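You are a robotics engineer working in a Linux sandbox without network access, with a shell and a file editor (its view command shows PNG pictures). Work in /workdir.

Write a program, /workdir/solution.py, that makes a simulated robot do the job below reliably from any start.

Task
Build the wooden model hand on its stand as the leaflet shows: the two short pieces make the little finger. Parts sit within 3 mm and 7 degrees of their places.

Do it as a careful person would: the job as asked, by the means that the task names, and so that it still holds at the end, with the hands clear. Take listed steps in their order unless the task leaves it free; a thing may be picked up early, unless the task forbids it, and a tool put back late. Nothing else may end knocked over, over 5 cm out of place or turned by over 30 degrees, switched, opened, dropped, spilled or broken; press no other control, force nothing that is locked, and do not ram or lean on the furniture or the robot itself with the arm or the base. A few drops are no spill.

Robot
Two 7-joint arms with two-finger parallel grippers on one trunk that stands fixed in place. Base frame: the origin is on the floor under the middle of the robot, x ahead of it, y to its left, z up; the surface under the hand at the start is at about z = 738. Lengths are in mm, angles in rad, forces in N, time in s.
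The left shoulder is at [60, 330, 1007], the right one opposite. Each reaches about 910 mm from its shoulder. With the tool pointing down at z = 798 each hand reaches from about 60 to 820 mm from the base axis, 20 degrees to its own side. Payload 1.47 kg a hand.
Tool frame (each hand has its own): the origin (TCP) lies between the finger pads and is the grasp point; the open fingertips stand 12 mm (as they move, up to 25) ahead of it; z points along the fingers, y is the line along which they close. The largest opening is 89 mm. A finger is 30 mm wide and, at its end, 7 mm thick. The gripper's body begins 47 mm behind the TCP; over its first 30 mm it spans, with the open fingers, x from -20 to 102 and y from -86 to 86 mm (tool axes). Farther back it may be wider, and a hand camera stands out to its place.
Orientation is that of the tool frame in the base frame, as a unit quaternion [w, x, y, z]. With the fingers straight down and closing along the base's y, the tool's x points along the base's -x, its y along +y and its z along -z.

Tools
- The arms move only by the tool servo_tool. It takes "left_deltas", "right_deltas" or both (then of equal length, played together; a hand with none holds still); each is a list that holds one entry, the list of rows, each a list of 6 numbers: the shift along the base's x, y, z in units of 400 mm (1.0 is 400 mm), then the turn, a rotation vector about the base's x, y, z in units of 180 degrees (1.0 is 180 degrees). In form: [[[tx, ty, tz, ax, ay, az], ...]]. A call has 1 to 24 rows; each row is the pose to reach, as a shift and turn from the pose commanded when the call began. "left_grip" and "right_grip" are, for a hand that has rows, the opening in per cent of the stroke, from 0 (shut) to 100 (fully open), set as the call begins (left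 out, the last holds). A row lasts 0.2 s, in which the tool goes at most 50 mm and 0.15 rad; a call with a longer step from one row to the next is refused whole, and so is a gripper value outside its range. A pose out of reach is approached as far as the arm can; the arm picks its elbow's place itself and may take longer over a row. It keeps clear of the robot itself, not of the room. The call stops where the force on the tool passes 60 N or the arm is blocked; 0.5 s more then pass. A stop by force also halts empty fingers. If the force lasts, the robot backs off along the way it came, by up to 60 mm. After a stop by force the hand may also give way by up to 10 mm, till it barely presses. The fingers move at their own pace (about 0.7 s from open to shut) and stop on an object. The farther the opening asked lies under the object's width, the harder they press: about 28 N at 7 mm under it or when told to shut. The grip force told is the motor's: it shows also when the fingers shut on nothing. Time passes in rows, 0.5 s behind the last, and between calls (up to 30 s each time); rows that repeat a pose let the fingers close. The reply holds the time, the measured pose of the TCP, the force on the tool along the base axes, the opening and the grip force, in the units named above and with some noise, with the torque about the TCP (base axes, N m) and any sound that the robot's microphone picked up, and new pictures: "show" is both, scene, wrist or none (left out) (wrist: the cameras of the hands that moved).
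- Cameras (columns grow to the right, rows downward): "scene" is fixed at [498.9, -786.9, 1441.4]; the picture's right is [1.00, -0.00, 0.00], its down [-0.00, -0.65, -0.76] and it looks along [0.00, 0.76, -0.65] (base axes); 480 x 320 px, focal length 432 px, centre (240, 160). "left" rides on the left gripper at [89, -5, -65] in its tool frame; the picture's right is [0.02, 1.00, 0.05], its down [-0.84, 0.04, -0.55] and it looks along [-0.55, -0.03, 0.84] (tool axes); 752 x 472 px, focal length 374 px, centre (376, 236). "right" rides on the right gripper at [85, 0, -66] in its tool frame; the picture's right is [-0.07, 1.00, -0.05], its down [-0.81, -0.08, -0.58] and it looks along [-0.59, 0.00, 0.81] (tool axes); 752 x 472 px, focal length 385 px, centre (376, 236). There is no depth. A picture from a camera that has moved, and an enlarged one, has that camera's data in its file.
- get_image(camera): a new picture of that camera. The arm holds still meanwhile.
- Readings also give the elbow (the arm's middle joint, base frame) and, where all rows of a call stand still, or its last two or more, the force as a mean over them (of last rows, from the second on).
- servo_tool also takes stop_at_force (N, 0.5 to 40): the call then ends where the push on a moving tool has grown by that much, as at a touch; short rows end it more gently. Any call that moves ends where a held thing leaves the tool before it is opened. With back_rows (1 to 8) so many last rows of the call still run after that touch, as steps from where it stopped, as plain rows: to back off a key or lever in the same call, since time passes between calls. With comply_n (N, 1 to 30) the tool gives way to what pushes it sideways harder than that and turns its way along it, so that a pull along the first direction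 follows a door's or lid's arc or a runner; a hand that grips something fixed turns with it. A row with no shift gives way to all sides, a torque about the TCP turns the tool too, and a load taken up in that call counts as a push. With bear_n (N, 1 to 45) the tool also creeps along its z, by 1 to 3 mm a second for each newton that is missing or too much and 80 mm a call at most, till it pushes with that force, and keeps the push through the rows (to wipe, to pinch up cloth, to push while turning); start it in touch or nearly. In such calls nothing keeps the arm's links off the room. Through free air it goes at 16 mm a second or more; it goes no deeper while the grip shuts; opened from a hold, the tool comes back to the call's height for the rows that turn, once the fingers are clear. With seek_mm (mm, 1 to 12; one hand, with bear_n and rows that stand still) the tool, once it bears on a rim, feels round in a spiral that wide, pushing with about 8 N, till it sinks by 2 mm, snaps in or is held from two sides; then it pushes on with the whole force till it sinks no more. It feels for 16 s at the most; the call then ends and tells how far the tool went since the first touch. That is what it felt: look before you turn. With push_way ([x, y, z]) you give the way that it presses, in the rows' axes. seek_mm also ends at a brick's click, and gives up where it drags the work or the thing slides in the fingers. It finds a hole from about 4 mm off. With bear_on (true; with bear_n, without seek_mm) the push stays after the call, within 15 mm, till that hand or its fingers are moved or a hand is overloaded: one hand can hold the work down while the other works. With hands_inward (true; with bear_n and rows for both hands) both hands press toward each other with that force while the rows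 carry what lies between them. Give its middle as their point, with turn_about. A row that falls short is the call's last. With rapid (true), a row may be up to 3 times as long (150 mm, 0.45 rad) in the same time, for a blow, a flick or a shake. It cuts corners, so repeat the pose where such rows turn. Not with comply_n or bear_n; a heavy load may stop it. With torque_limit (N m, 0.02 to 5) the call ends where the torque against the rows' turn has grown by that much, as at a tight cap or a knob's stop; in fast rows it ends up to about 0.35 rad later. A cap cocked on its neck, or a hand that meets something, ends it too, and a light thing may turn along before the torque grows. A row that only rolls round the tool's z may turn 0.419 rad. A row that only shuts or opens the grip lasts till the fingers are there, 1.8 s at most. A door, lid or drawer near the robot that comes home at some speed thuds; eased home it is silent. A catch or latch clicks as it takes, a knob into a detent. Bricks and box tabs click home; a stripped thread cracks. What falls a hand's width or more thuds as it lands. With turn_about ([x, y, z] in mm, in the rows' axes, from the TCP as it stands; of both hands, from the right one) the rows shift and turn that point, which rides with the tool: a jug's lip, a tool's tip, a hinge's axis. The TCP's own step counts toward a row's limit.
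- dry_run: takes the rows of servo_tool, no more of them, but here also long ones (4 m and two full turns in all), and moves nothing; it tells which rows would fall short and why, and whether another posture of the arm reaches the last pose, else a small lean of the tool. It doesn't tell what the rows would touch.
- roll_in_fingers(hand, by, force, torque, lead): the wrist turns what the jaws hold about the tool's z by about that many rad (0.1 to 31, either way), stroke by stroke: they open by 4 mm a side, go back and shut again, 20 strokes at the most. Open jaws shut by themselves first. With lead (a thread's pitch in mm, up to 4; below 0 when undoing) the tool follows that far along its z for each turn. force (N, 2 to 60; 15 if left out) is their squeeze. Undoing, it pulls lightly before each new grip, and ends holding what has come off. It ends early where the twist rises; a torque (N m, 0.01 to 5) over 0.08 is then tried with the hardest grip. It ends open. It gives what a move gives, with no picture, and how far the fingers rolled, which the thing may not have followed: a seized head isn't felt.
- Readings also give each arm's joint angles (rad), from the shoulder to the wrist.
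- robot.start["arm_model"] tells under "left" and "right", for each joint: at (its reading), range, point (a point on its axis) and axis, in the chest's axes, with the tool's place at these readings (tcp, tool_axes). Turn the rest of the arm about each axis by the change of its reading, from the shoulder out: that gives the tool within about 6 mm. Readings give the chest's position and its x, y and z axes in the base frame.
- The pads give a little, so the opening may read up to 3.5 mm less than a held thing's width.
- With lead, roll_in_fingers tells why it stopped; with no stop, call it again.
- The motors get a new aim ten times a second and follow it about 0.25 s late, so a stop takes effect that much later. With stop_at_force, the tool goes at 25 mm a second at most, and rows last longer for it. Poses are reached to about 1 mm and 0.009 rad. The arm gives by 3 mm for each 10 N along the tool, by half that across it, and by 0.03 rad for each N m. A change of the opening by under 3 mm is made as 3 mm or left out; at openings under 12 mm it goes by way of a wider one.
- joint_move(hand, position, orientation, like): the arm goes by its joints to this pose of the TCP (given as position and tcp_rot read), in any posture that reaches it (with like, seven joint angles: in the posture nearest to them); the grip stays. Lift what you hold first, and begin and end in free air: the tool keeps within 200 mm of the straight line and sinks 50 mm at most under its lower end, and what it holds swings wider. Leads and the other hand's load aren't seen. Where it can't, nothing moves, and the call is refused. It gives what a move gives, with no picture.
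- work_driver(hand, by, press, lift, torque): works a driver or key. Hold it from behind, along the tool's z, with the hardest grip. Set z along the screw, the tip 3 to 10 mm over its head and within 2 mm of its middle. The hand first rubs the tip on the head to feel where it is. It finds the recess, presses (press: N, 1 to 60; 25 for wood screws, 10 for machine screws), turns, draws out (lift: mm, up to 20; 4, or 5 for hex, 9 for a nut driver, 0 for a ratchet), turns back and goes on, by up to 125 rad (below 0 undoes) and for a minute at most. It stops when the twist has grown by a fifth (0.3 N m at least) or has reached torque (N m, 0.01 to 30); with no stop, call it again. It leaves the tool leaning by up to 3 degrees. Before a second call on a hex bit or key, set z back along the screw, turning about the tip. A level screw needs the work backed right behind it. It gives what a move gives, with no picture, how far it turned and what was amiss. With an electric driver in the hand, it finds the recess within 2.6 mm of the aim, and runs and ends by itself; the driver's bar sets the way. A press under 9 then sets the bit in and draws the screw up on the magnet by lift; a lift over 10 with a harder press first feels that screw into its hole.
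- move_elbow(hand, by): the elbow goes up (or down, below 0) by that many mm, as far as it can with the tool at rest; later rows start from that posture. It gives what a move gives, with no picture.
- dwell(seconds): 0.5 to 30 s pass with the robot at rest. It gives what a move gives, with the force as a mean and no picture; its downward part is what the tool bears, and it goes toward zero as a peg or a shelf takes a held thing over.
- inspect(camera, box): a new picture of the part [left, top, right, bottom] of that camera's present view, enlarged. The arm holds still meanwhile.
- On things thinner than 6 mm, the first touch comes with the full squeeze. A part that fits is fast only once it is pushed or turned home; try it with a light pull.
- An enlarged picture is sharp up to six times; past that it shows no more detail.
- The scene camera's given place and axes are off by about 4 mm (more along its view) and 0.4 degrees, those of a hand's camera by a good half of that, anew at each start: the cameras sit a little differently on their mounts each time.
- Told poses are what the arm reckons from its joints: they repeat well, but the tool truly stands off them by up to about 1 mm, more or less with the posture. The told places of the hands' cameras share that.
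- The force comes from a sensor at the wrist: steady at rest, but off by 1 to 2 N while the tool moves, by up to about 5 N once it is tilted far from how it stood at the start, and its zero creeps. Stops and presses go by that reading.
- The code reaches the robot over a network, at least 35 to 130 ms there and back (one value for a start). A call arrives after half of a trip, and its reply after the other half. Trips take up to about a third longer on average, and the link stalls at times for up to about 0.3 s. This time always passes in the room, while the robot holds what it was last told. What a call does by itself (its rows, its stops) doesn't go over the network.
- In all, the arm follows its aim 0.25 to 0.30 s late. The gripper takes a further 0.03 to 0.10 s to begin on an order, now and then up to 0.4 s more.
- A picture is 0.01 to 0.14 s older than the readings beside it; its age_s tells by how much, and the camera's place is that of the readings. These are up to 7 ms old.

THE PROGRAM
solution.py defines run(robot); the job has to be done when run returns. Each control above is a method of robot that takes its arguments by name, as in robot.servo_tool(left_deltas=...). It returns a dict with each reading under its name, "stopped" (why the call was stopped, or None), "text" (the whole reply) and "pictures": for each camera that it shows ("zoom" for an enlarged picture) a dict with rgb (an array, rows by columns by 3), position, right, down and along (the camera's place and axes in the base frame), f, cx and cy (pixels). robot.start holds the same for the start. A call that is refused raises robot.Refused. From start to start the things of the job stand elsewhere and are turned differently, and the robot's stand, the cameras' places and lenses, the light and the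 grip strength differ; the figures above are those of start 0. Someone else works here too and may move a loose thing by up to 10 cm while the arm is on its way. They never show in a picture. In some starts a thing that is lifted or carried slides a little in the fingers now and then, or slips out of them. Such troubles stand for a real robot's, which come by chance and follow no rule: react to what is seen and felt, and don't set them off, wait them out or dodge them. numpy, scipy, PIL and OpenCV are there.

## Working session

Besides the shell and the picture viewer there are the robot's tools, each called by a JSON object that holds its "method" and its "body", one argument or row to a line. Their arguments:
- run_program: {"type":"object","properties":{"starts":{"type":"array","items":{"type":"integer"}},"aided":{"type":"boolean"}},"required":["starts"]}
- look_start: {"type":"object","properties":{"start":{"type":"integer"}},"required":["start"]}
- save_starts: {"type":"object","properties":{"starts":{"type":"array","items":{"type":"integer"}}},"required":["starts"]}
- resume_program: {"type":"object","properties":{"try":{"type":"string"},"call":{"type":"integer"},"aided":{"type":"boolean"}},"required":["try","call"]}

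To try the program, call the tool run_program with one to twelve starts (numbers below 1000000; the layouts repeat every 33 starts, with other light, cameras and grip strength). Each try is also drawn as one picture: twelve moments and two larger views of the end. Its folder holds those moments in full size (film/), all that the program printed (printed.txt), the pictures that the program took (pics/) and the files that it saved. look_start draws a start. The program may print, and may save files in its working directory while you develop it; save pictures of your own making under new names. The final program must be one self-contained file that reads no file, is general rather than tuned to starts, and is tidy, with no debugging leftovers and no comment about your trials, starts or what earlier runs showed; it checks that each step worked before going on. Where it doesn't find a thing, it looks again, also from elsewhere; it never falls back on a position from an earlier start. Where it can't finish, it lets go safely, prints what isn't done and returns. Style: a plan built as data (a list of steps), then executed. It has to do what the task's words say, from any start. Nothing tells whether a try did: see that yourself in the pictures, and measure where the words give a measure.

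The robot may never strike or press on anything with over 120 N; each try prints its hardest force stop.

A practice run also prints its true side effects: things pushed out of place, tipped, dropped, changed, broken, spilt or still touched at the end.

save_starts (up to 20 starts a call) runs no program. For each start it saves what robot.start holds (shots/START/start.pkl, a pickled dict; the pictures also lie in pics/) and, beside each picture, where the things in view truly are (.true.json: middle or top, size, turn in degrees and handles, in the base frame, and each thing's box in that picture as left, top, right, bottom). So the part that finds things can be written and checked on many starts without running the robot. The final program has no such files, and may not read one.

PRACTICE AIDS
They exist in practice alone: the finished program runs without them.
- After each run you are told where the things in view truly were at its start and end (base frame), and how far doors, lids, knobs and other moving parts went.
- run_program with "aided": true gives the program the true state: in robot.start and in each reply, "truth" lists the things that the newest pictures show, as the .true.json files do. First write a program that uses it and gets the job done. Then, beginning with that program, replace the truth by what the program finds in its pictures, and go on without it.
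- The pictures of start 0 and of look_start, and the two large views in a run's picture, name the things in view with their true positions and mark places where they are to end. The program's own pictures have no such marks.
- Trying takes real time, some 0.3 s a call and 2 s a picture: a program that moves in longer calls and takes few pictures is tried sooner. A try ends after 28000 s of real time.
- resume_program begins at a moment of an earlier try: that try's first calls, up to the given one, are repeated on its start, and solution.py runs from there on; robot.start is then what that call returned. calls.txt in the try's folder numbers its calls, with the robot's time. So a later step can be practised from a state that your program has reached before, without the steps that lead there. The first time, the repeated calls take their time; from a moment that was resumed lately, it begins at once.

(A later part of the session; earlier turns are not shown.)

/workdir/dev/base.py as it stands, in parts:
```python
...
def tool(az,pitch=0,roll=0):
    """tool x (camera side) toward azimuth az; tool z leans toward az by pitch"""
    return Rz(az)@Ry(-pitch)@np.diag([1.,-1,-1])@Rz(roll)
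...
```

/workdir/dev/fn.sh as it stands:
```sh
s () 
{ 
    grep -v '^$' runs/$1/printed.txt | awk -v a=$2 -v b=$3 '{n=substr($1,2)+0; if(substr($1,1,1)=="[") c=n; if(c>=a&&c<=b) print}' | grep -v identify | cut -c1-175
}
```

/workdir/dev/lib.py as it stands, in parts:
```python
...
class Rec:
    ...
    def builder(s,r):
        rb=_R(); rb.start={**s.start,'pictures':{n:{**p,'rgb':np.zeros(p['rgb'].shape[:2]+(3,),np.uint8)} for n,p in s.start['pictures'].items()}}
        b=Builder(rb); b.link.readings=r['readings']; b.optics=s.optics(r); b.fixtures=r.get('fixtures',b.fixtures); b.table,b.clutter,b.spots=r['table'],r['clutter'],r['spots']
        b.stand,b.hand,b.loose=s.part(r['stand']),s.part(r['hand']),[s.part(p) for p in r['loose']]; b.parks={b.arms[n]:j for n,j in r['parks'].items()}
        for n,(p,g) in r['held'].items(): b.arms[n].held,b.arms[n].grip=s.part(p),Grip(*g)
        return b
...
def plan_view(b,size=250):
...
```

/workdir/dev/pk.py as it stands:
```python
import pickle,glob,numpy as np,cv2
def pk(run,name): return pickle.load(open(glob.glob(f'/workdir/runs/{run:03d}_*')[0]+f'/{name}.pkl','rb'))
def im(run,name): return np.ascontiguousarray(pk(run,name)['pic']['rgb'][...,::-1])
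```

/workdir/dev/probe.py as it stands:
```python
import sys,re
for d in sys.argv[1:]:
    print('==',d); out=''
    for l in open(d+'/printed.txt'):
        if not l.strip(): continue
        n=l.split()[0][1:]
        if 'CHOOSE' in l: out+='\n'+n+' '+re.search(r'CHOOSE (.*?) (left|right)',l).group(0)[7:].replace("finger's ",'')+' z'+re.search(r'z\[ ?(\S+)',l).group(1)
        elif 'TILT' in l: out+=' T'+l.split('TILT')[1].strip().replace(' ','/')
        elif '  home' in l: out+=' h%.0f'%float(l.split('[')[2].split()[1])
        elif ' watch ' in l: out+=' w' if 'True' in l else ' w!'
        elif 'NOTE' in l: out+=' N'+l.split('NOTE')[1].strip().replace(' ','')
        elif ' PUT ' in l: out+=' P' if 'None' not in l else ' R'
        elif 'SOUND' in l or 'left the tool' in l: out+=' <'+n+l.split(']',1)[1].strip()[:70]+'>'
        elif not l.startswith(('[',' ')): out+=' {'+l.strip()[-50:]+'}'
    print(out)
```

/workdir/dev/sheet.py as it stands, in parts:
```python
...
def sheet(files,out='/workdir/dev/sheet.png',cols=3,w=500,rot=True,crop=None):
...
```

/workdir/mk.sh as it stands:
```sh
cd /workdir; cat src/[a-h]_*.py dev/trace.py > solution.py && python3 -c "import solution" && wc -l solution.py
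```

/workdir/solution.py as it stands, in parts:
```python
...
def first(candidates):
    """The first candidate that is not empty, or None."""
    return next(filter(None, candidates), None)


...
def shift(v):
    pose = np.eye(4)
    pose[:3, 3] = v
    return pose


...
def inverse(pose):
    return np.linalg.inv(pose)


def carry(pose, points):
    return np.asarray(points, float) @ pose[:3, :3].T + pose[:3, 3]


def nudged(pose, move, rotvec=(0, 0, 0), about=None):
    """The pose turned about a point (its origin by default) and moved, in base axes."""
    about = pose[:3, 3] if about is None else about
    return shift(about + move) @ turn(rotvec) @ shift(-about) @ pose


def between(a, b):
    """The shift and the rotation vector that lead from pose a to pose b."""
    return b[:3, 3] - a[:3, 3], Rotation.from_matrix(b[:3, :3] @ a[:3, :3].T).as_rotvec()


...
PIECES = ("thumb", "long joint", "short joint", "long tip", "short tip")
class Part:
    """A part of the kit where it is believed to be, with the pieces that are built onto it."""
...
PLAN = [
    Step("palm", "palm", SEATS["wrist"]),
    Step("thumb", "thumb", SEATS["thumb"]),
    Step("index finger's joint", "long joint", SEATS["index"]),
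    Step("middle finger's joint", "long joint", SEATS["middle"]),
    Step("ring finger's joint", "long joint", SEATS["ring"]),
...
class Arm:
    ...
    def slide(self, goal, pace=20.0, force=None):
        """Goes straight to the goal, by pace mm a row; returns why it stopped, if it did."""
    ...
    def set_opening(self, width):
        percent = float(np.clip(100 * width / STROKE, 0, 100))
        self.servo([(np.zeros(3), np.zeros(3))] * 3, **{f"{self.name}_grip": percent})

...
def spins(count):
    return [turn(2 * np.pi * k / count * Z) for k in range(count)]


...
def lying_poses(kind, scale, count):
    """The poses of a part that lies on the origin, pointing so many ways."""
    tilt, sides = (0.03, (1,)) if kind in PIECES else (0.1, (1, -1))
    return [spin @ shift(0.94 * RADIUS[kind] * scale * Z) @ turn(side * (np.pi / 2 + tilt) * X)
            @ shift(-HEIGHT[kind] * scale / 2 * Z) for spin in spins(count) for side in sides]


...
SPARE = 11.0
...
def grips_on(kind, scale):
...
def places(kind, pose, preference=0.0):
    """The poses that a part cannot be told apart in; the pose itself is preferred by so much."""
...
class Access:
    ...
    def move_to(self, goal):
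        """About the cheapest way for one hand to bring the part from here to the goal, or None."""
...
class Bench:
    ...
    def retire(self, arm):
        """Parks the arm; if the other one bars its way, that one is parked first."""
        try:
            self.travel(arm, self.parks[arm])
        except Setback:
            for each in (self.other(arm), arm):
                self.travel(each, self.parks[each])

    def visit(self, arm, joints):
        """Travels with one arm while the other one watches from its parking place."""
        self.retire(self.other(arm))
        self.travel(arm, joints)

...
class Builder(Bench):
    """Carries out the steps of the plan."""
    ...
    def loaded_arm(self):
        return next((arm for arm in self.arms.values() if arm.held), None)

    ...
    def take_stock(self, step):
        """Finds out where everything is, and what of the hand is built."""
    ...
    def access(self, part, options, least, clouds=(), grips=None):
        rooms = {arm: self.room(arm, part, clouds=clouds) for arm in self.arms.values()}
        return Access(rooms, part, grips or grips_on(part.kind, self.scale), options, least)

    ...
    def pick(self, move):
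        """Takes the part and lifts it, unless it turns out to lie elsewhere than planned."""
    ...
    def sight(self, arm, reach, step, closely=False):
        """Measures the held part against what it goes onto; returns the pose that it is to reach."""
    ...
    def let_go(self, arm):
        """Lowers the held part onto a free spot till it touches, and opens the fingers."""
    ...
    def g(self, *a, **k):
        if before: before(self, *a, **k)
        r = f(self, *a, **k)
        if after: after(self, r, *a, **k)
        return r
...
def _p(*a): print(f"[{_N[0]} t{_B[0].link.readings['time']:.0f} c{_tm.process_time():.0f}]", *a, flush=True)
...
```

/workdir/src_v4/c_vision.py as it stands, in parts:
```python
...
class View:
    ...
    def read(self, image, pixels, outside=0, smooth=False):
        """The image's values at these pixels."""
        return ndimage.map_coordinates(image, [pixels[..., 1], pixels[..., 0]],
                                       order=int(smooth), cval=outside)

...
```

```bash
cd /workdir && cat src/e_survey.py
```

```text
# --------------------------------------------- finding what is on the table

WOOD, MAT, PALE, DARK = range(4)
TABLE_GUESS = 740.0
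CELL = 4.0
GRID_LOW = np.array([180.0, -600.0])
GRID_SIZE = (220, 350)
FARTHEST = 950.0
BOARD_HEIGHT = 12.0
LEAFLET_LEAN = np.radians(28)
LEAFLET_DEPTH = 195.0


def homography(view, z):
    """The mapping from the cells of a level plane to the view's pixels."""
    plane = np.array([[0, CELL, GRID_LOW[0]], [CELL, 0, GRID_LOW[1]], [0, 0, z], [0, 0, 1]])
    lens = np.array([[view.f, 0, view.middle[0]], [0, view.f, view.middle[1]], [0, 0, 1]])
    return lens @ inverse(view.pose)[:3] @ plane


def summed(views, images, z):
    """The sum of the views' images, laid on the cells of a level plane."""
    flags = cv2.INTER_LINEAR | cv2.WARP_INVERSE_MAP
    return sum(cv2.warpPerspective(image, homography(view, z), GRID_SIZE[::-1], flags=flags)
               for view, image in zip(views, images))


def shares(views, stuffs, z):
    """For each cell of a level plane, the share of the views that show each stuff there."""
    counts = summed(views, stuffs, z)
    seen = counts.sum(2, keepdims=True)
    return counts / np.maximum(seen, 1) * (seen > 2.5)


def table_height(views, guess):
    """The height at which the views agree best on where the mat shows."""
    stuffs = [view.stuffs() for view in views]
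    heights = guess + np.arange(-36, 37, 2.0)
    mats = [shares(views, stuffs, z)[..., MAT] for z in heights]
    return heights[np.argmax([np.sum(np.square(np.gradient(mat))) for mat in mats])]


def places_of(cells):
    return GRID_LOW + CELL * np.asarray(cells)


def cells_at(image, places):
    return ndimage.map_coordinates(image, ((places - GRID_LOW) / CELL).T, order=0)


Leaflet = namedtuple("Leaflet", "middle back right half")
Guess = namedtuple("Guess", "likeness kind poses")


def longest_edge(points, ways):
    """The longest straight run among border points that face the same way."""
    line = max(((np.abs((points - p) @ w) < 6) & (ways @ w > 0.95) for p, w in zip(points, ways)), key=np.sum)
    edge, back = points[line], unit(ways[line].mean(0))
    along = np.linalg.svd(edge - edge.mean(0), full_matrices=False)[2][0]
    back = unit(back - (back @ along) * along)
    right = back[::-1] * [1, -1]
    stations = np.sort((edge - edge.mean(0)) @ right)
    run = max(np.split(stations, np.flatnonzero(np.diff(stations) > 130) + 1), key=len)
    return Leaflet(edge.mean(0) + right * (run[0] + run[-1]) / 2, back, right, np.ptp(run) / 2 + 15)


def peaks(image, blur, count):
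    """The places of an image's highest peaks."""
    image = ndimage.gaussian_filter(image, blur / CELL)
    tops = np.argwhere((image == ndimage.maximum_filter(image, 5)) & (image > 0.02 * image.max()))
    return places_of(tops[np.argsort(-image[tuple(tops.T)])[:count]])


def spins(count):
    return [turn(2 * np.pi * k / count * Z) for k in range(count)]


def freedom(part):
    """How far a part that rests on the table may shift and turn, in its own axes."""
    vertical = np.abs(part.pose[2, :3]) > 0.7
    rocking = 0.1 if part.kind == "palm" and not vertical[2] else 1e-4
    return np.r_[np.where(vertical, 1.0, 20), np.where(vertical, 0.5, rocking)]


def lying_poses(kind, scale, count):
    """The poses of a part that lies on the origin, pointing so many ways."""
    tilt, sides = (0.03, (1,)) if kind in PIECES else (0.1, (1, -1))
    return [spin @ shift(0.94 * RADIUS[kind] * scale * Z) @ turn(side * (np.pi / 2 + tilt) * X)
            @ shift(-HEIGHT[kind] * scale / 2 * Z) for spin in spins(count) for side in sides]


def merit(part):
    return part.merit


class Survey:
    """What a set of whole pictures from several sides shows on the table."""

    def __init__(self, views, table):
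        self.views, self.table = views, table
        self.optics = views[0].optics
        stuffs = [view.stuffs() for view in views]
        self.ground = shares(views, stuffs, table)
        self.raised = shares(views, stuffs, table + BOARD_HEIGHT)
        self.plain = self.raised[..., PALE] + self.raised[..., DARK]
        mat = ndimage.binary_opening(self.ground[..., MAT] > 0.4, iterations=2)
        top = np.zeros(GRID_SIZE, np.uint8)
        if mat.any():
            cv2.fillConvexPoly(top, cv2.convexHull(np.int32(np.argwhere(mat)[:, ::-1])), 1)
        self.inland = ndimage.binary_erosion(top, iterations=8)
        self.leaflets = self.find_leaflets()
        self.top = ndimage.binary_dilation(top, iterations=7) & ~self.under_leaflets()
        self.top[int((FARTHEST - GRID_LOW[0]) / CELL):] = False
        self.boards = ndimage.binary_opening((self.plain > 0.6) & (self.raised[..., MAT] < 0.15), iterations=2)
        self.wood = self.carve(stuffs, ndimage.binary_erosion(top))
        self.parts = []

    def carve(self, stuffs, mat):
        """How likely each cell above the table is to hold wood: no view may show anything else there.

        The table's rim and the floor are wooden too, so near them it should also show in front of the mat.
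        What glares in front of the bare mat may be wood.
        """
        bare = mat & ~ndimage.binary_dilation(ndimage.binary_erosion(self.boards, iterations=5), iterations=9)
        votes = []
        for view, stuff in zip(self.views, stuffs):
            on_mat, on_bare = (cv2.warpPerspective(np.float32(mask), homography(view, self.table), view.hidden.shape[::-1])
                               for mask in (mat, bare))
            other = (1.6 * stuff[..., MAT] + 0.8 * (stuff[..., PALE] + stuff[..., DARK])) * (1 - view.glare * on_bare)
            votes.append(np.dstack([cv2.erode(other, None), stuff[..., WOOD] * on_mat, stuff.sum(2)]))
        layers = (cv2.split(summed(self.views, votes, self.table + height)) for height in np.arange(0, 245, CELL))
        return np.dstack([np.exp(-against) * np.minimum(0.3 + 0.5 * proof + self.inland, 1) * (seen > 2.5)
                          for against, proof, seen in layers])

    def find_leaflets(self):
        """The lower edges of the kit's leaflet and of one that stands to its right."""
        mat = self.ground[..., MAT]
        pale = ndimage.gaussian_filter(self.ground[..., PALE] - mat, 1.0)
        slope = np.dstack(np.gradient(pale))
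        border = (np.linalg.norm(slope, axis=2) > 0.15) & (np.abs(pale) < 0.4)
        points, ways = places_of(np.argwhere(border)), unit(slope[border])
        likely = np.sum(ways * unit(points), 1) > 0.25
        likely &= (cells_at(mat, points - 10 * ways) > 0.6) & (cells_at(pale, points + 10 * ways) > 0.4)
        for depth in (60, 100, 135):
            likely &= cells_at(mat, points + depth * ways) < 0.5
        leaflets = []
        while len(leaflets) < 2 and likely.sum() > 20:
            leaflet = longest_edge(points[likely], ways[likely])
            if leaflet.half < 45:
                break
            leaflets.append(leaflet)
            likely &= (ways @ leaflet.back > 0.8) & ((points - leaflet.middle) @ leaflet.right > leaflet.half)
        return leaflets

    def under_leaflets(self):
        places = places_of(np.dstack(np.indices(GRID_SIZE)))
        under = np.zeros(GRID_SIZE, bool)
        for middle, back, right, half in self.leaflets:
            under |= ((places - middle) @ back > 0) & (np.abs((places - middle) @ right) < half)
        return under

    def wood_at(self, points):
        cells = (points - np.r_[GRID_LOW, self.table]) / CELL
        return ndimage.map_coordinates(self.wood, np.moveaxis(cells, -1, 0), order=0)

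    def likeness(self, kind, poses):
        """How much more wood there is inside the part than around it, at each pose."""
        inside, around = (
            self.wood_at(probes[kind] * self.optics.scale @ poses[:, :3, :3].transpose(0, 2, 1)
                         + poses[:, None, :3, 3]).mean(1) for probes in (INSIDE, AROUND))
        return inside - around

    def guess(self, kind, place, levels, rests):
        """The likeliest of some ways in which a part may rest near a place."""
        upright_piece = kind in PIECES and len(rests) == 1
        offsets = lattice([-2, -2], [2, 2], 1) * (2.5 if upright_piece else 6)
        spots = [shift([*place + offset, self.table + level]) for offset in offsets for level in levels]
        poses = (np.array(spots)[:, None] @ np.array(rests)).reshape(-1, 4, 4)
        likeness = self.likeness(kind, poses)
        pose = poses[likeness.argmax()]
        if upright_piece:
            return Guess(likeness.max(), kind, [shift([*pose[:2, 3], self.table + level]) for level in levels])
        reverse = nudged(pose, 0 * Z, np.pi * Z, Part(kind, pose).middle(self.optics.scale))
        return Guess(likeness.max(), kind, [pose, reverse])

    def guesses(self, kinds, place, levels):
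        """What may stand or lie near a place."""
        for kind in sorted(set(kinds)):
            lying = np.array_split(lying_poses(kind, self.optics.scale, 24), 8)[:4 * (kind != "stand")]
            for rests in (spins(1 if kind in PIECES else 24), *lying):
                yield self.guess(kind, place, levels, rests)

    def levels_at(self, place):
        """The heights above the table on which a piece may rest: its own, and that of the board."""
        row, column = np.int32((place - GRID_LOW) / CELL)
        below = self.plain[max(row - 4, 0):row + 5, max(column - 4, 0):column + 5]
        return [0, BOARD_HEIGHT * self.optics.scale][:1 + (below.mean() > 0.25)]

    def match(self, kind, poses, views=None, built=()):
        """The part at that one of the poses which fits the pictures best."""
        tries = [Part(kind, pose, built) for pose in poses]
        near = [part for part in self.parts if distance(part.pose, poses[0]) < 160]
        for part in tries:
            fit([part], views or self.views, freedom(part), (8, 6, 4, 3, 2, 1.5) if views else (7, 5, 3, 2, 2), near)
            part.merit = part.support + 0.5 * self.likeness(kind, part.pose[None])[0]
        return max(tries, key=merit)

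    def accept(self, part):
        """Notes a part as found and takes its wood out of the search."""
        self.parts.append(part)
        skin = carry(part.pose, SKIN[part.kind] * self.optics.scale)
        cells = np.round((skin - np.r_[GRID_LOW, self.table]) / CELL).astype(int)
        low = np.maximum(cells.min(0) - 4, 0)
        block = self.wood[tuple(slice(a, b) for a, b in zip(low, cells.max(0) + 5))]
        mask = np.zeros(block.shape, bool)
        mask[tuple(np.clip(cells - low, 0, np.array(block.shape) - 1).T)] = True
        block[ndimage.binary_fill_holes(ndimage.binary_dilation(mask))] = 0

    def confirmed(self, part):
        """The part fitted once more, provided that it fits well."""
        part = self.match(part.kind, [part.pose], built=part.built)
        if part.support < SEEN or part.merit < 0.55:
            raise Setback(f"the {part.kind} is not in sight")
        return part

    def likeliest(self, kind, column):
        """The best match for the stand or the palm among the bulks in a map of wood."""
        places = peaks((column - ndimage.gaussian_filter(column, 40 / CELL)) * self.top, 12, 12)
        guesses = sorted((guess for place in places for guess in self.guesses([kind], place, [0])),
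                         key=lambda guess: -guess.likeness - 0.15 * guess.poses[0][2, 2])
        poses = [pose for guess in guesses[:7] if guess.likeness > 0.1 for pose in guess.poses]
        if not poses:
            raise Setback(f"the {kind} is not in sight")
        return self.match(kind, poses)

    def likeliest_stand(self):
        """The best match where wood stands in the middle of a plain ring."""
        ring = np.abs(np.hypot(*np.indices((25, 25)) - 12) * CELL - 40) < 6
        ringed = ndimage.percentile_filter(self.plain, 30, footprint=ring)
        return self.likeliest("stand", self.wood[..., 2:16].mean(2) * ringed)

    def find_palm(self):
        """The loose palm. Lying, it is nearly round, so then it is tried in every direction."""
        palm = self.likeliest("palm", self.wood[..., 2:16].mean(2))
        if not palm.upright:
            centre = INSIDE["palm"].mean(0) * self.optics.scale
            guesses = (self.guess("palm", (carry(palm.pose, centre) - carry(rest, centre))[:2], [0], [rest])
                       for rest in lying_poses("palm", self.optics.scale, 24))
            palm = self.match("palm", [guess.poses[0] for guess in guesses])
        return self.confirmed(palm)

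    def find_hand(self, stand, built):
        """The palm on the stand, with these pieces built onto it, or None if the stand is bare."""
        wrist = stand.seat(PLAN[0], self.optics.scale)
        if self.wood_at(carry(wrist, lattice([-4, -4, 30], [4, 4, 58], 4))).mean() < 0.4:
            return None
        inside = Part("palm", np.eye(4), built).points(INSIDE, self.optics.scale)
        poses = sorted((wrist @ spin for spin in spins(48)), key=lambda pose: -self.wood_at(carry(pose, inside)).mean())
        return self.confirmed(self.match("palm", poses[:6], built=built))

    def find_pieces(self, wanted, near_views, former, mistakes):
        """Accepts as many of the wanted pieces as can be made out; doubtful ones are seen from close by.

        A piece counts for more where the former survey had it, and for less where a mistake was made.
        """
        scale, wanted, found = self.optics.scale, list(wanted), []

        def overlap(a, b):
            return np.linalg.norm((a.middle(scale) - b.middle(scale))[:2]) < 13

        def rated(part):
            part.merit += 0.25 * any(part.kind == old.kind and distance(part.pose, old.pose) < 4 for old in former)
            part.merit -= 0.1 * sum(overlap(part, old) * (1 + (part.kind == old.kind)) for old in mistakes)
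            return part

        def readings(place, share, least, views=None):
            guesses = list(self.guesses(wanted, place, self.levels_at(place)))
            enough = max([least] + [share * guess.likeness for guess in guesses])
            return [rated(self.match(kind, poses, views)) for likeness, kind, poses in guesses if likeness > enough]

        def take(parts):
            for part in sorted(parts, key=merit, reverse=True):
                if part.kind in wanted and not any(overlap(part, other) for other in found):
                    self.accept(part)
                    wanted.remove(part.kind)
                    found.append(part)

        column = self.wood[..., 2:12].mean(2) + self.wood[..., 2:4].mean(2) / 2
        places = peaks((column - ndimage.grey_opening(column, 9)) * self.top, 4, 36)
        tries = [rated(self.match(old.kind, [old.pose])) for old in former if old.kind in wanted]
        tries += [part for place in places for part in readings(place, 0.8, 0.5)]
        take(part for part in tries if part.merit > 1.15)
        places = [place for place in places if all(np.linalg.norm(part.middle(scale)[:2] - place) > 13 for part in found)]
        tries += [part for place in places for part in readings(place, 0.5, 0.05)]
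        visited, limit = [], len(wanted) + 3
        for part in sorted(tries, key=lambda part: -part.merit - part.support - part.evidence / 150):
            if wanted and len(visited) < limit and not any(overlap(part, other) for other in found + visited):
                visited.append(part)
                views = near_views(part.middle(scale))
                seen = [self.match(part.kind, [part.pose], views), *readings(part.middle(scale)[:2], 0.4, 0.05, views)]
                take(part for part in seen if part.support > SURE)
        mistakes += [part for part in visited if not any(overlap(part, other) for other in found)]
        return found

    def space_around(self, parts):
        """How far each cell of the table lies from the nearest of these parts."""
        free = np.ones(GRID_SIZE, bool)
        free[0, 0] = False
        for part in parts:
            cells = np.int32((part.points(SKIN, self.optics.scale)[:, :2] - GRID_LOW) / CELL + 0.5)
            free[tuple(np.clip(cells, 0, np.array(GRID_SIZE) - 1).T)] = False
        return ndimage.distance_transform_edt(free) * CELL

    def board_pegs(self):
        """The cells in which a peg may stand on a board: there, the pictures have a dark spot."""
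        spots = [cv2.morphologyEx(np.log(view.light + 20), cv2.MORPH_BLACKHAT, np.ones((11, 11))) > 0.15
                 for view in self.views]
        votes = [np.float32((spot - 0.25) * (view.hidden == 0)) for view, spot in zip(self.views, spots)]
        pegs = summed(self.views, votes, self.table + 14.5) > 0
        pegs &= ndimage.binary_erosion(ndimage.binary_fill_holes(self.boards), iterations=3)
        return ndimage.binary_dilation(pegs & (self.space_around(part for part in self.parts if not part.upright) > 6))

    def clutter(self):
        """Points, each with a radius, on all that is no part of the kit."""
        places = places_of(np.dstack(np.indices(GRID_SIZE)))
        open_top = self.inland & ~self.under_leaflets() & (self.space_around(self.parts) > 14)
        pegs = self.board_pegs()
        boards = (self.boards | pegs) & self.top
        heights = np.where(pegs, 17.5, 10.5) * self.optics.scale
        clouds = [padded(np.c_[places[boards], self.table + heights[boards]], 2.0)]
        wood = ndimage.maximum_filter(self.wood, (1, 1, 3))[..., 4:] > 0.45
        heights = CELL * (3 + np.cumprod(wood, 2).sum(2)) * open_top
        heights[heights > 80] += 40
        for height in np.arange(14, heights.max(), 6.0):
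            clouds.append(padded(np.insert(places[heights > height], 2, self.table + height, 1), 4.0))
        return np.vstack([*clouds, self.backdrop()])

    def backdrop(self):
        """Points, each with a radius, on the leaflets and on the wall behind them."""
        clouds = [np.zeros((0, 4))]
        for middle, back, right, half in self.leaflets:
            up = np.arange(0, 286, 15.0)
            front, radius = up * np.tan(LEAFLET_LEAN) + 6, 13 + 0.05 * up
            lines = [(share, front) for share in np.linspace(-1, 1, int(half / 7))]
            lines += itertools.product((-1, 1), np.linspace(front, LEAFLET_DEPTH, 14)[1:])
            for share, depth in lines:
                line = middle + np.outer(share * (half - radius), right) + np.outer(depth, back)
                clouds.append(padded(np.c_[line, self.table + up], radius))
        for middle, back, right, _ in self.leaflets[:1]:
            across, up = lattice([-800, 0], [800, 800], 60).T
            clouds.append(padded(np.c_[middle + np.outer(across, right) + 235 * back, self.table + up], 45.0))
        return np.vstack(clouds)

    def free_spots(self):
        """Places on the bare mat, the handiest first."""
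        bare = (self.ground[..., MAT] > 0.5) & ~self.under_leaflets()
        space = np.minimum(ndimage.distance_transform_edt(bare) * CELL, 80)
        places = places_of(np.dstack(np.indices(GRID_SIZE)))
        worth = np.where(space > 40, space - 0.2 * np.linalg.norm(places - [480, 0], axis=2), -np.inf)
        spots = []
        while len(spots) < 7 and np.isfinite(worth.max()):
            spots.append(places.reshape(-1, 2)[worth.argmax()])
            worth[np.linalg.norm(places - spots[-1], axis=2) < 90] = -np.inf
        return [np.r_[spot, self.table] for spot in spots]
```

```bash
cd /workdir && python3 dev/probe.py runs/023_start305 | tail -12; grep -n "SURVEY" -A4 runs/023_start305/printed.txt | grep "short tip" | head -20; ls runs/023_start305 runs/023_start305/film
```

```text
96 thumb right z0.34 T8.7/0.5 P w P h0 N0.9mm2.9deg
136 index joint right z0.64 P h15 w h15 h14 h15 h15 h-0 w N0.4mm0.6deg
194 middle joint right z0. T3.1/1.4 P h15 w h0 N0.2mm0.3deg
237 ring joint right z0. P h15 w w h15 h15 h15 h15 h15 h15 h15 w P h15 w h15 h15 h15 h15 h15 h-0 N0.2mm0.4deg
355 little joint left z0.34 P w w h15 w h15 h15 h15 h16 h4 N0.4mm0.1deg
415 index tip right z0.34 T4.7/0.2 P w h-0 N0.6mm0.1deg
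453 middle tip right z0. T-2.6/5.5 P w h-0 N0.5mm0.1deg
490 ring tip right z0. P h15 w h15 h15 h15 h15 h-0 w N0.5mm0.2deg
550 little tip right z0. P <566STOP joint_move None stopped (right hand): the held thing left the too> <566SOUND heard: thud, thud> {r's tip: the short tip is no longer in the fingers} w
600 little tip right z-0.97 {'s tip: the fingers did not close on the short tip} w
651 little tip right z-0.97 {'s tip: the fingers did not close on the short tip} w
698 little tip right z-0.87 P <723STOP servo_tool 7 stopped in row 9 (right hand): the held thing left t> <723SOUND heard: thud> {r's tip: the short tip is no longer in the fingers} w {finger's tip: no grip on the short tip is in reach} w {Not done: little finger's tip}
8-     short tip [ 553. -289.  762.] up 1.0 yaw -0 m1.41 s0.92 
356-     short tip [672.  54. 753.] up -0.0 yaw -45 m1.35 s0.88
369-     short tip [684.  51. 753.] up -0.0 yaw -49 m1.37 s0.88
382-     short tip [684.  60. 753.] up -0.0 yaw -42 m1.34 s0.87
401-     short tip [ 859. -182.  753.] up -0.0 yaw 63 m1.34 s0.89
402-little finger's tip: no grip on the short tip is in reach
409-     short tip [ 859. -182.  753.] up -0.0 yaw 64 m1.53 s0.81
runs/023_start305:
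calls.txt
film
film.png
printed.txt
rec.pkl
solution.py

runs/023_start305/film:
00_0s.png
01_37s.png
02_76s.png
03_139s.png
04_203s.png
05_283s.png
06_392s.png
07_543s.png
08_759s.png
09_891s.png
10_1045s.png
11_1194s.png
```

```bash
cd /workdir && cat > /tmp/a.py <<'E'
exec(open('/workdir/dev/lib.py').read())
ims=[]
for run in ('023_start305','023_start299'):
    R=Rec(run); st=[r for r in R.recs if r['who']=='state'][-1]; b=R.builder(st); ims.append(plan_view(b))
    f=sorted(glob.glob(R.dir+'/film/*'))[-1]; ims.append(cv2.resize(cv2.imread(f),(600,400)))
cv2.imwrite('/workdir/dev/sheet.png',np.vstack([np.hstack(ims[:2]),np.hstack(ims[2:])]))
E
python3 /tmp/a.py; sed -n 356,400p runs/023_start305/printed.txt | cut -c1-170
```

```text
     short tip [672.  54. 753.] up -0.0 yaw -45 m1.35 s0.88
[600 t891 c200] CHOOSE little finger's tip right [684.  66. 754.] cost 1.9+1.1+1.3 tcp[23.5  0.  23.2] z[-0.97 -0.   -0.26] to [630. -64. 902.]
[608 t904 c202]   identify lrs short tip 0.90 e57 d[-0.7  0.1  0.2] r[-0.  -0.   0.1]
[608 t904 c202]   identify lrs short tip 0.90 e57 d[0.  0.  0.1] r[ 0.  0. -0.]
[608 t904 c202]   identify lrs short tip 0.66 e30 d[ 0.4  0.5 -0.2] r[ 0.   0.  -0.3]
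[611 t910 c202]   pick r short tip 0.92 e51 d[-0.  -0.3 -0.8] r[ 0.  0. -0.]
little finger's tip: the fingers did not close on the short tip
[645 t969 c210]   watch right True [ 521. -216.  945.]
[649 t969 c210]   sits lrs short tip 0.10 e-41 d[0.3 2.8 2.1] r[-0.  0.  0.] palm 0.94 e550 d[ 0.4 -1.  -0.4] r[-0.  -0.2  0. ]
[651 t973 c215]   calibrate_scene s stand 0.92 e96 d[ 0. -0. -0.] r[-0. -0.  0.] palm 0.83 e104 d[-0.  0. -0.] r[0. 0. 0.] 0.937 [-2.22 -2.41 10.39 -3.2   0.02  4.29]
[651 t973 c215] SURVEY table 745.5 
     stand [ 660. -107.  774.] up 1.0 yaw 118 m0.94 s0.66 
     palm [ 660. -108.  833.] up 1.0 yaw 118 m1.10 s0.83 
     short tip [684.  51. 753.] up -0.0 yaw -49 m1.37 s0.88
[651 t973 c216] CHOOSE little finger's tip right [697.  62. 753.] cost 1.9+1.4+1.3 tcp[23.5  0.  23.2] z[-0.97 -0.   -0.26] to [630. -64. 902.]
[659 t985 c218]   identify lrs short tip 0.93 e80 d[-0.4  0.1 -0.1] r[-0.  -0.   0.4]
[659 t985 c218]   identify lrs short tip 0.93 e80 d[-0. -0. -0.] r[-0. -0.  0.]
[659 t985 c218]   identify lrs short tip 0.64 e37 d[ 0.3  0.6 -0.3] r[ 0.   0.  -0.8]
[662 t990 c218]   pick r short tip 0.93 e51 d[-0.5  0.2 -0.4] r[-0.  -0.   0.2]
little finger's tip: the fingers did not close on the short tip
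[692 t1041 c225]   watch right True [ 521. -216.  945.]
[696 t1041 c226]   sits lrs short tip 0.09 e-43 d[0.3 2.4 2.1] r[-0. -0. -0.] palm 0.93 e541 d[ 0.5 -1.3 -0.4] r[-0.  -0.2  0.1]
[698 t1045 c233]   calibrate_scene s stand 0.93 e96 d[ 0. -0. -0.] r[-0. -0.  0.] palm 0.82 e104 d[-0.  0. -0.] r[0. 0. 0.] 0.937 [-2.49 -1.99 10.43 -2.74  0.25  4.54]
[698 t1045 c233] SURVEY table 745.5 
     stand [ 660. -107.  774.] up 1.0 yaw 118 m0.92 s0.67 
     palm [ 660. -108.  833.] up 1.0 yaw 118 m1.09 s0.82 
     short tip [684.  60. 753.] up -0.0 yaw -42 m1.34 s0.87
[698 t1045 c233] CHOOSE little finger's tip right [695.  72. 754.] cost 2.8+0.8+0.7 tcp[24.6  0.  27.8] z[-0.87 -0.   -0.5 ] to [629. -64. 907.]
[706 t1059 c235]   identify lrs short tip 0.89 e73 d[-0.5  0.   0. ] r[-0.  -0.   0.1]
[706 t1059 c235]   identify lrs short tip 0.89 e73 d[-0. -0.  0.] r[-0. -0.  0.]
[706 t1059 c235]   identify lrs short tip 0.61 e32 d[0.3 0.2 0.1] r[-0.  -0.   0.1]
[709 t1064 c236]   pick r short tip 0.93 e53 d[-0.2 -0.2 -0.6] r[-0. -0.  0.]
[711 t1069 c236]  PUT little finger's tip open -2.2 cost 0.7 tcp[628.6 -63.5 906. ] z[ 0.59 -0.63 -0.5 ] x [-0.3  0.4 -0.9]
[716 t1073 c237]   sight lrs short tip 0.85 e43 d[-0.2 -0.1  0. ] r[-0.   0.2  0. ] palm 0.88 e354 d[-0.2  0.4  0. ] r[-0.  0. -0.]
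[721 t1078 c237]   sight lrs short tip 0.78 e20 d[-0.  -0.1  0. ] r[-0.  0. -0.] palm 0.91 e232 d[-0.2 -0.2  0.5] r[-0.   0.2  0. ]
[721 t1078 c237]   above [ 0.53 13.98  0.  ] [-0.6, -0.9, -0.3]
[723 t1082 c237]   STOP servo_tool 7 stopped in row 9 (right hand): the held thing left the tool; the commanded pose is now the measured one
[723 t1082 c237]   SOUND heard: thud
little finger's tip: the short tip is no longer in the fingers
[752 t1130 c245]   watch right True [ 521. -215.  945.]
[756 t1130 c246]   sits lrs short tip 0.09 e-43 d[0.5 2.1 1.5] r[-0.   0.1 -0. ] palm 0.90 e509 d[ 0.5 -1.3 -0.4] r[-0.  -0.1  0.2]
[758 t1134 c252]   calibrate_scene s stand 0.91 e93 d[-0.  0. -0.] r[0. 0. 0.] palm 0.83 e102 d[-0.  0. -0.] r[0. 0. 0.] 0.937 [-1.06  0.83 11.64  0.77 -0.64  7.46]
[758 t1134 c252] SURVEY table 745.5 
     stand [ 660. -106.  774.] up 1.0 yaw 118 m0.88 s0.65 
     palm [ 660. -108.  833.] up 1.0 yaw 118 m1.08 s0.82 
```

View /workdir/dev/sheet.png

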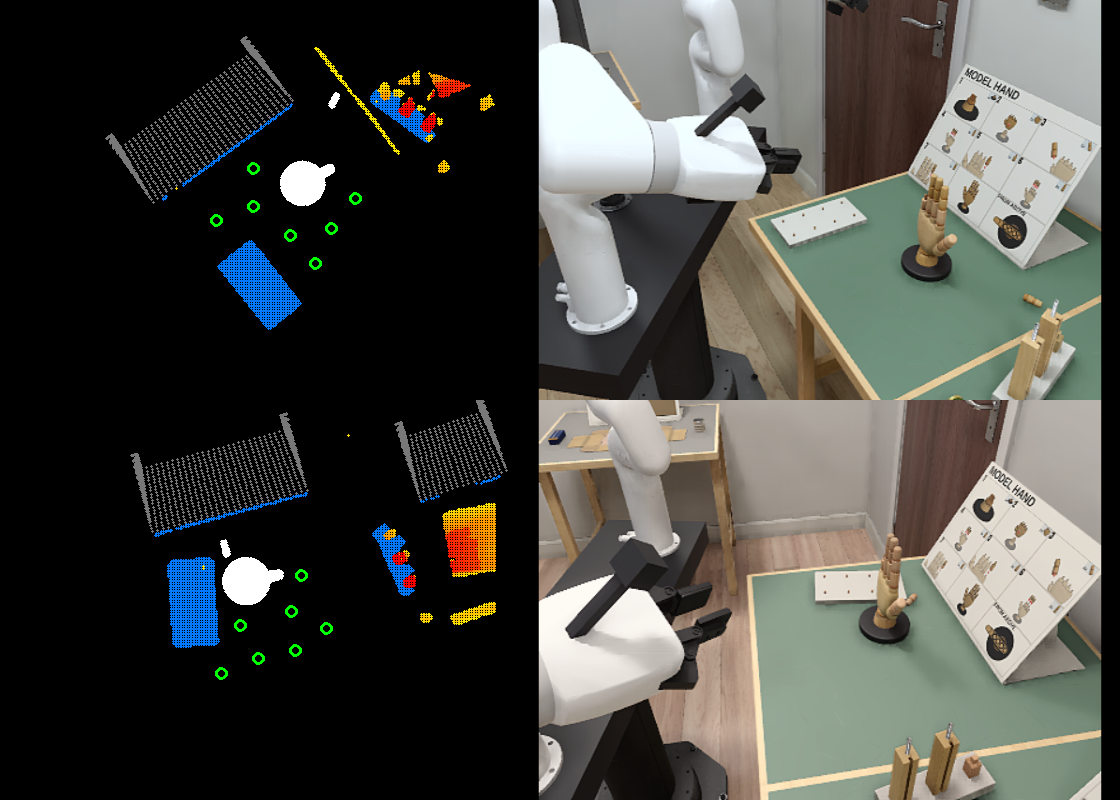

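```bash
cd /workdir && cp -r src src_v5 && python3 - <<'E'
import sys; sys.path.insert(0,'/workdir/dev'); from ed import sub
sub('h',("PROBES = [np.eye(4), *(shift(2.2 * spin[:3, 1]) for spin in spins(6))]",
"PROBES = [np.eye(4), *(shift(carry(spin, offset)) for offset in (1.8 * Y, 3.1 * X) for spin in spins(6))]"),
("""                arm.slide(arm.pose @ shift(np.clip(aside, -4, 4) * Y))
""","""                arm.slide(arm.pose @ shift(np.clip(aside, -4, 4) * Y))
            if part.kind in PIECES and not part.upright:
                arm.slide(nudged(arm.pose, -5 * Z), 0.6, force=2.5)  # down to the table, for a deep grip
"""))
E
cat > dev/exp1.py <<'E'
# ---- dev only: which grips hold a lying piece
def _exp(self):
    self.take_stock(PLAN[0])
    pitch = lambda g: round(np.degrees(np.arctan2(g.tool[0, 2], -g.tool[2, 2])))
    for kind, want in [('short tip', None)] + [('short tip', p) for p in (90, -75, 75, 60, -60, 40, -40, 110, 120, 'end', -90)]:
        try:
            part = [p for p in self.loose if p.kind == kind][0]
            grips = [g for g in grips_on(kind, self.scale) if (g.width > 25) == (want == 'end') and (want == 'end' or pitch(g) == (want or 90))]
            move = None
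            for _ in range(3):
                src = self.access(part, places(kind, part.pose), 1.5, grips=grips)
                nxt = lambda: (self.access(part, places(kind, shift(spot) @ pose), 1.0, grips=grips) for spot in self.spots[:2] for pose in lying_poses(kind, self.scale, 2))
                move = first(src.move_to(r) for r in nxt())
                if not move: break
                self.pick(move)
                if move.arm.held: break
            if not move: _p('EXP', want, 'no move'); continue
            arm = move.arm; o = arm.opening - move.grip.width
            deeper = (inverse(move.grip.tool) @ arm.grip.tool)[:3, 3]
            self.retire(arm); self.visit(arm, move.give.loaded)
            g0 = arm.grip.tool; goal = self.sight(arm, move.give, None)
            _p('EXP', want, arm.name, 'deeper %.1f open %.1f %.1f' % (np.linalg.norm(deeper), o, arm.opening - move.grip.width), 'slid', between(inverse(g0), inverse(arm.grip.tool)))
            arm.slide(nudged(goal, 6 * Z) @ arm.grip.tool); arm.slide(nudged(goal, -Z) @ arm.grip.tool, 1, force=3)
            arm.held = None; arm.set_opening(move.grip.width + SPARE); arm.slide(arm.pose @ shift(-80 * Z))
            self.loose.append(Part(kind, goal))
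        except Setback as e:
            _p('EXP', want, 'FAILED', e)
            if self.loaded_arm(): self.let_go(self.loaded_arm())
            self.take_stock(PLAN[0])
Builder.execute = _exp
E
sh mk.sh; cat dev/exp1.py >> solution.py
```

```text
2152 solution.py
```

{"method": "run_program", "body": {
  "starts": [305,299]
}}

```text
start 305: the program ran to its end; ended at 116 s after 54 calls; force stops 0; side effects: none; picture: runs/024_start305/film.png
truly, at the start (base frame, mm): wrist stand middle [660.0, -107.0, 774.0], turned -62.0 degrees; wooden palm middle [756.0, -295.0, 790.0], turned 5.0 degrees; long finger joint middle [506.0, -30.0, 767.0], turned 146.0 degrees; long fingertip middle [538.0, -108.0, 768.0], turned -131.0 degrees; long finger joint middle [440.0, -141.0, 767.0], turned -160.0 degrees; long fingertip middle [600.0, -180.0, 768.0], turned 32.0 degrees; long finger joint middle [514.0, 69.0, 778.0], turned -161.0 degrees; long fingertip middle [520.0, 140.0, 768.0], turned 106.0 degrees; short finger joint middle [578.0, 175.0, 762.0], turned 87.0 degrees; short fingertip middle [552.0, -289.0, 762.0], turned 166.0 degrees; thick thumb middle [607.0, -234.0, 771.0], turned 155.0 degrees; peg board middle [448.0, 22.0, 754.0], turned -46.0 degrees; leaflet middle [809.0, 134.0, 876.0], turned -54.0 degrees
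truly, at the end (base frame, mm): wrist stand middle [660.0, -107.0, 774.0], turned -62.0 degrees; wooden palm middle [756.0, -295.0, 790.0], turned 5.0 degrees; long finger joint middle [506.0, -30.0, 767.0], turned 146.0 degrees; long fingertip middle [538.0, -108.0, 768.0], turned -131.0 degrees; long finger joint middle [440.0, -141.0, 767.0], turned -160.0 degrees; long fingertip middle [600.0, -180.0, 768.0], turned 32.0 degrees; long finger joint middle [514.0, 69.0, 778.0], turned -161.0 degrees; long fingertip middle [520.0, 140.0, 768.0], turned 106.0 degrees; short finger joint middle [578.0, 175.0, 762.0], turned 87.0 degrees; short fingertip middle [552.0, -289.0, 762.0], turned 166.0 degrees; thick thumb middle [607.0, -234.0, 771.0], turned 155.0 degrees; door lever middle [664.0, 654.0, 1026.0], turned to -0.0 degrees (shut 0.0, open 40.0); peep sight middle [700.0, -444.0, 766.0], turned 22.0 degrees
truly, parts that move: door lever turns from 0 (shut) to 40 (open) degrees: -0 at the start, -0 to -0 on the way, -0 at the end

start 299: the program ran to its end; ended at 462 s after 264 calls; force stops 0; side effects: none; picture: runs/024_start299/film.png
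truly, at the start (base frame, mm): wrist stand middle [666.0, 29.0, 775.0], turned 101.0 degrees; wooden palm middle [604.0, -194.0, 792.0], turned 148.0 degrees; long finger joint middle [571.0, 237.0, 768.0], turned 137.0 degrees; long fingertip middle [457.0, 32.0, 769.0], turned -73.0 degrees; long finger joint middle [698.0, 173.0, 780.0], turned 153.0 degrees; long fingertip middle [462.0, 128.0, 769.0], turned 166.0 degrees; long finger joint middle [575.0, -125.0, 768.0], turned -128.0 degrees; long fingertip middle [539.0, -60.0, 769.0], turned -107.0 degrees; short finger joint middle [502.0, -144.0, 762.0], turned 136.0 degrees; short fingertip middle [782.0, -95.0, 762.0], turned -110.0 degrees; thick thumb middle [592.0, -304.0, 772.0], turned -110.0 degrees; peg board middle [614.0, 157.0, 754.0], turned -86.0 degrees; grooved post middle [662.0, -363.0, 827.0], turned -66.0 degrees; peep sight middle [576.0, -403.0, 766.0], turned -105.0 degrees; grooved post middle [719.0, -338.0, 827.0], turned -66.0 degrees
truly, at the end (base frame, mm): wrist stand middle [666.0, 29.0, 775.0], turned 101.0 degrees; wooden palm middle [604.0, -194.0, 792.0], turned 148.0 degrees; long finger joint middle [571.0, 237.0, 768.0], turned 137.0 degrees; long fingertip middle [457.0, 32.0, 769.0], turned -73.0 degrees; long finger joint middle [698.0, 173.0, 780.0], turned 153.0 degrees; long fingertip middle [462.0, 128.0, 769.0], turned 166.0 degrees; long finger joint middle [575.0, -125.0, 768.0], turned -128.0 degrees; long fingertip middle [539.0, -60.0, 769.0], turned -107.0 degrees; short finger joint middle [502.0, -144.0, 762.0], turned 136.0 degrees; short fingertip middle [540.0, 25.0, 751.0], turned -166.0 degrees; thick thumb middle [592.0, -304.0, 772.0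], turned -110.0 degrees; grooved post middle [662.0, -363.0, 827.0], turned -66.0 degrees; peep sight middle [576.0, -403.0, 766.0], turned -105.0 degrees; grooved post middle [719.0, -338.0, 827.0], turned -66.0 degrees
```

```bash
cd /workdir && grep -h "EXP\|STOP\|CRASH" runs/024_*/printed.txt | cut -c1-190
```

```text
[52 t85 c41] EXP None no move
[52 t85 c41] EXP 90 no move
[52 t85 c41] EXP -75 no move
[52 t85 c41] EXP 75 no move
[72 t143 c45] EXP 60 right deeper 0.5 open -2.0 -2.0 slid (array([0.14, 0.12, 0.17]), array([-0.,  0., -0.]))
[73 t145 c45]   STOP servo_tool None stopped in row 4 (right hand): the held thing left the tool; the commanded pose is now the measured one
[73 t145 c45] EXP 60 FAILED the short tip is no longer in the fingers
[114 t229 c85]   STOP servo_tool 2.5 stopped in row 9 (left hand): the force on the tool changed by as much as was asked; the commanded pose now lies on the row's line, as far along as the t
[123 t247 c86] EXP -60 left deeper 2.9 open -0.4 -0.4 slid (array([-0.15,  0.1 , -0.14]), array([ 0., -0., -0.]))
[125 t251 c86]   STOP servo_tool 3 stopped in row 8 (left hand): the force on the tool changed by as much as was asked; the commanded pose now lies on the row's line, as far along as the too
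[127 t254 c86] EXP 40 no move
[139 t271 c87] EXP -40 FAILED the short tip is not between the fingers
[181 t348 c120]   STOP servo_tool 2.5 stopped in row 9 (left hand): the force on the tool changed by as much as was asked; the commanded pose now lies on the row's line, as far along as the 
[188 t359 c120] EXP 110 left deeper 4.3 open -0.4 -0.4 slid (array([-0.17, -0.07, -0.26]), array([-0., -0.,  0.]))
[190 t362 c120]   STOP servo_tool 3 stopped in row 6 (left hand): the force on the tool changed by as much as was asked; the commanded pose now lies on the row's line, as far along as the to
[203 t376 c121]   STOP servo_tool 2.5 stopped in row 8 (left hand): the force on the tool changed by as much as was asked; the commanded pose now lies on the row's line, as far along as the 
[210 t386 c121] EXP 120 left deeper 3.4 open -0.4 -0.4 slid (array([ 0.03, -0.13, -0.05]), array([-0., -0.,  0.]))
[212 t390 c121]   STOP servo_tool 3 stopped in row 8 (left hand): the force on the tool changed by as much as was asked; the commanded pose now lies on the row's line, as far along as the to
[226 t407 c122]   STOP servo_tool 2.5 stopped in row 7 (left hand): the force on the tool changed by as much as was asked; the commanded pose now lies on the row's line, as far along as the 
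[233 t420 c123] EXP end left deeper 2.6 open 0.0 0.0 slid (array([0.04, 0.07, 0.06]), array([ 0., -0., -0.]))
[235 t424 c123]   STOP servo_tool 3 stopped in row 8 (left hand): the force on the tool changed by as much as was asked; the commanded pose now lies on the row's line, as far along as the to
[249 t442 c124]   STOP servo_tool 2.5 stopped in row 4 (right hand): the force on the tool changed by as much as was asked; the commanded pose now lies on the row's line, as far along as the
[256 t451 c125] EXP -90 right deeper 1.0 open -0.4 -0.4 slid (array([ 0.09, -0.02,  0.04]), array([-0.,  0.,  0.]))
[258 t456 c125]   STOP servo_tool 3 stopped in row 8 (right hand): the force on the tool changed by as much as was asked; the commanded pose now lies on the row's line, as far along as the t
[54 t85 c46] EXP None no move
[54 t85 c46] EXP 90 no move
[54 t85 c46] EXP -75 no move
[54 t85 c46] EXP 75 no move
[54 t85 c47] EXP 60 no move
[54 t85 c47] EXP -60 no move
[54 t85 c48] EXP 40 no move
[54 t85 c48] EXP -40 no move
[54 t85 c48] EXP 110 no move
[54 t85 c48] EXP 120 no move
[54 t85 c48] EXP end no move
[54 t85 c48] EXP -90 no move
```

```bash
cd /workdir && source dev/fn.sh; s 024_start299 127 140; cat dev/show.py; python3 dev/show.py 024_start299:138:135
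```

```text
[127 t254 c86] EXP 40 no move
[138 t269 c87]   pick r short tip 0.00 e-41 d[0. 0. 0.] r[0. 0. 0.]
[139 t271 c87] EXP -40 FAILED the short tip is not between the fingers
# show.py start n [n...] : overlays of the fits recorded after call n
exec(open('/workdir/dev/lib.py').read())
ims=[]
for a in sys.argv[1:]:
    run,*ns=a.split(':'); R=Rec(run)
    for n in map(int,ns):
        r=max(R.at(n),key=lambda r:r['after'][0][3]+(r['after'][0][0]==R.at(n)[0]['after'][0][0])); op=R.optics(r); row=[]
        for k,sl in list(zip(r['views'],r['slack']))[-3:]:
            v=R.view(k,op); v.slack=sl; row.append(shade(v,overlay(v,[R.part(p) for p in r['after']],[R.part(p) for p in r['around']])))
        print(n,r['who'],[(p[0],round(p[3],2)) for p in r['after']],np.round(r['slack'][-3:],1).tolist())
        ims+=row+[row[0]*0]*(3-len(row))
sheet(ims,cols=3,w=480,rot=False)
138 pick [('short tip', np.float64(0.0))] [[0.0, 0.0, 0.0]]
135 identify [('short tip', np.float64(0.94))] [[1.5, -0.4, 0.7], [-0.0, 0.0, -0.0], [0.0, 0.0, 0.0]]
```

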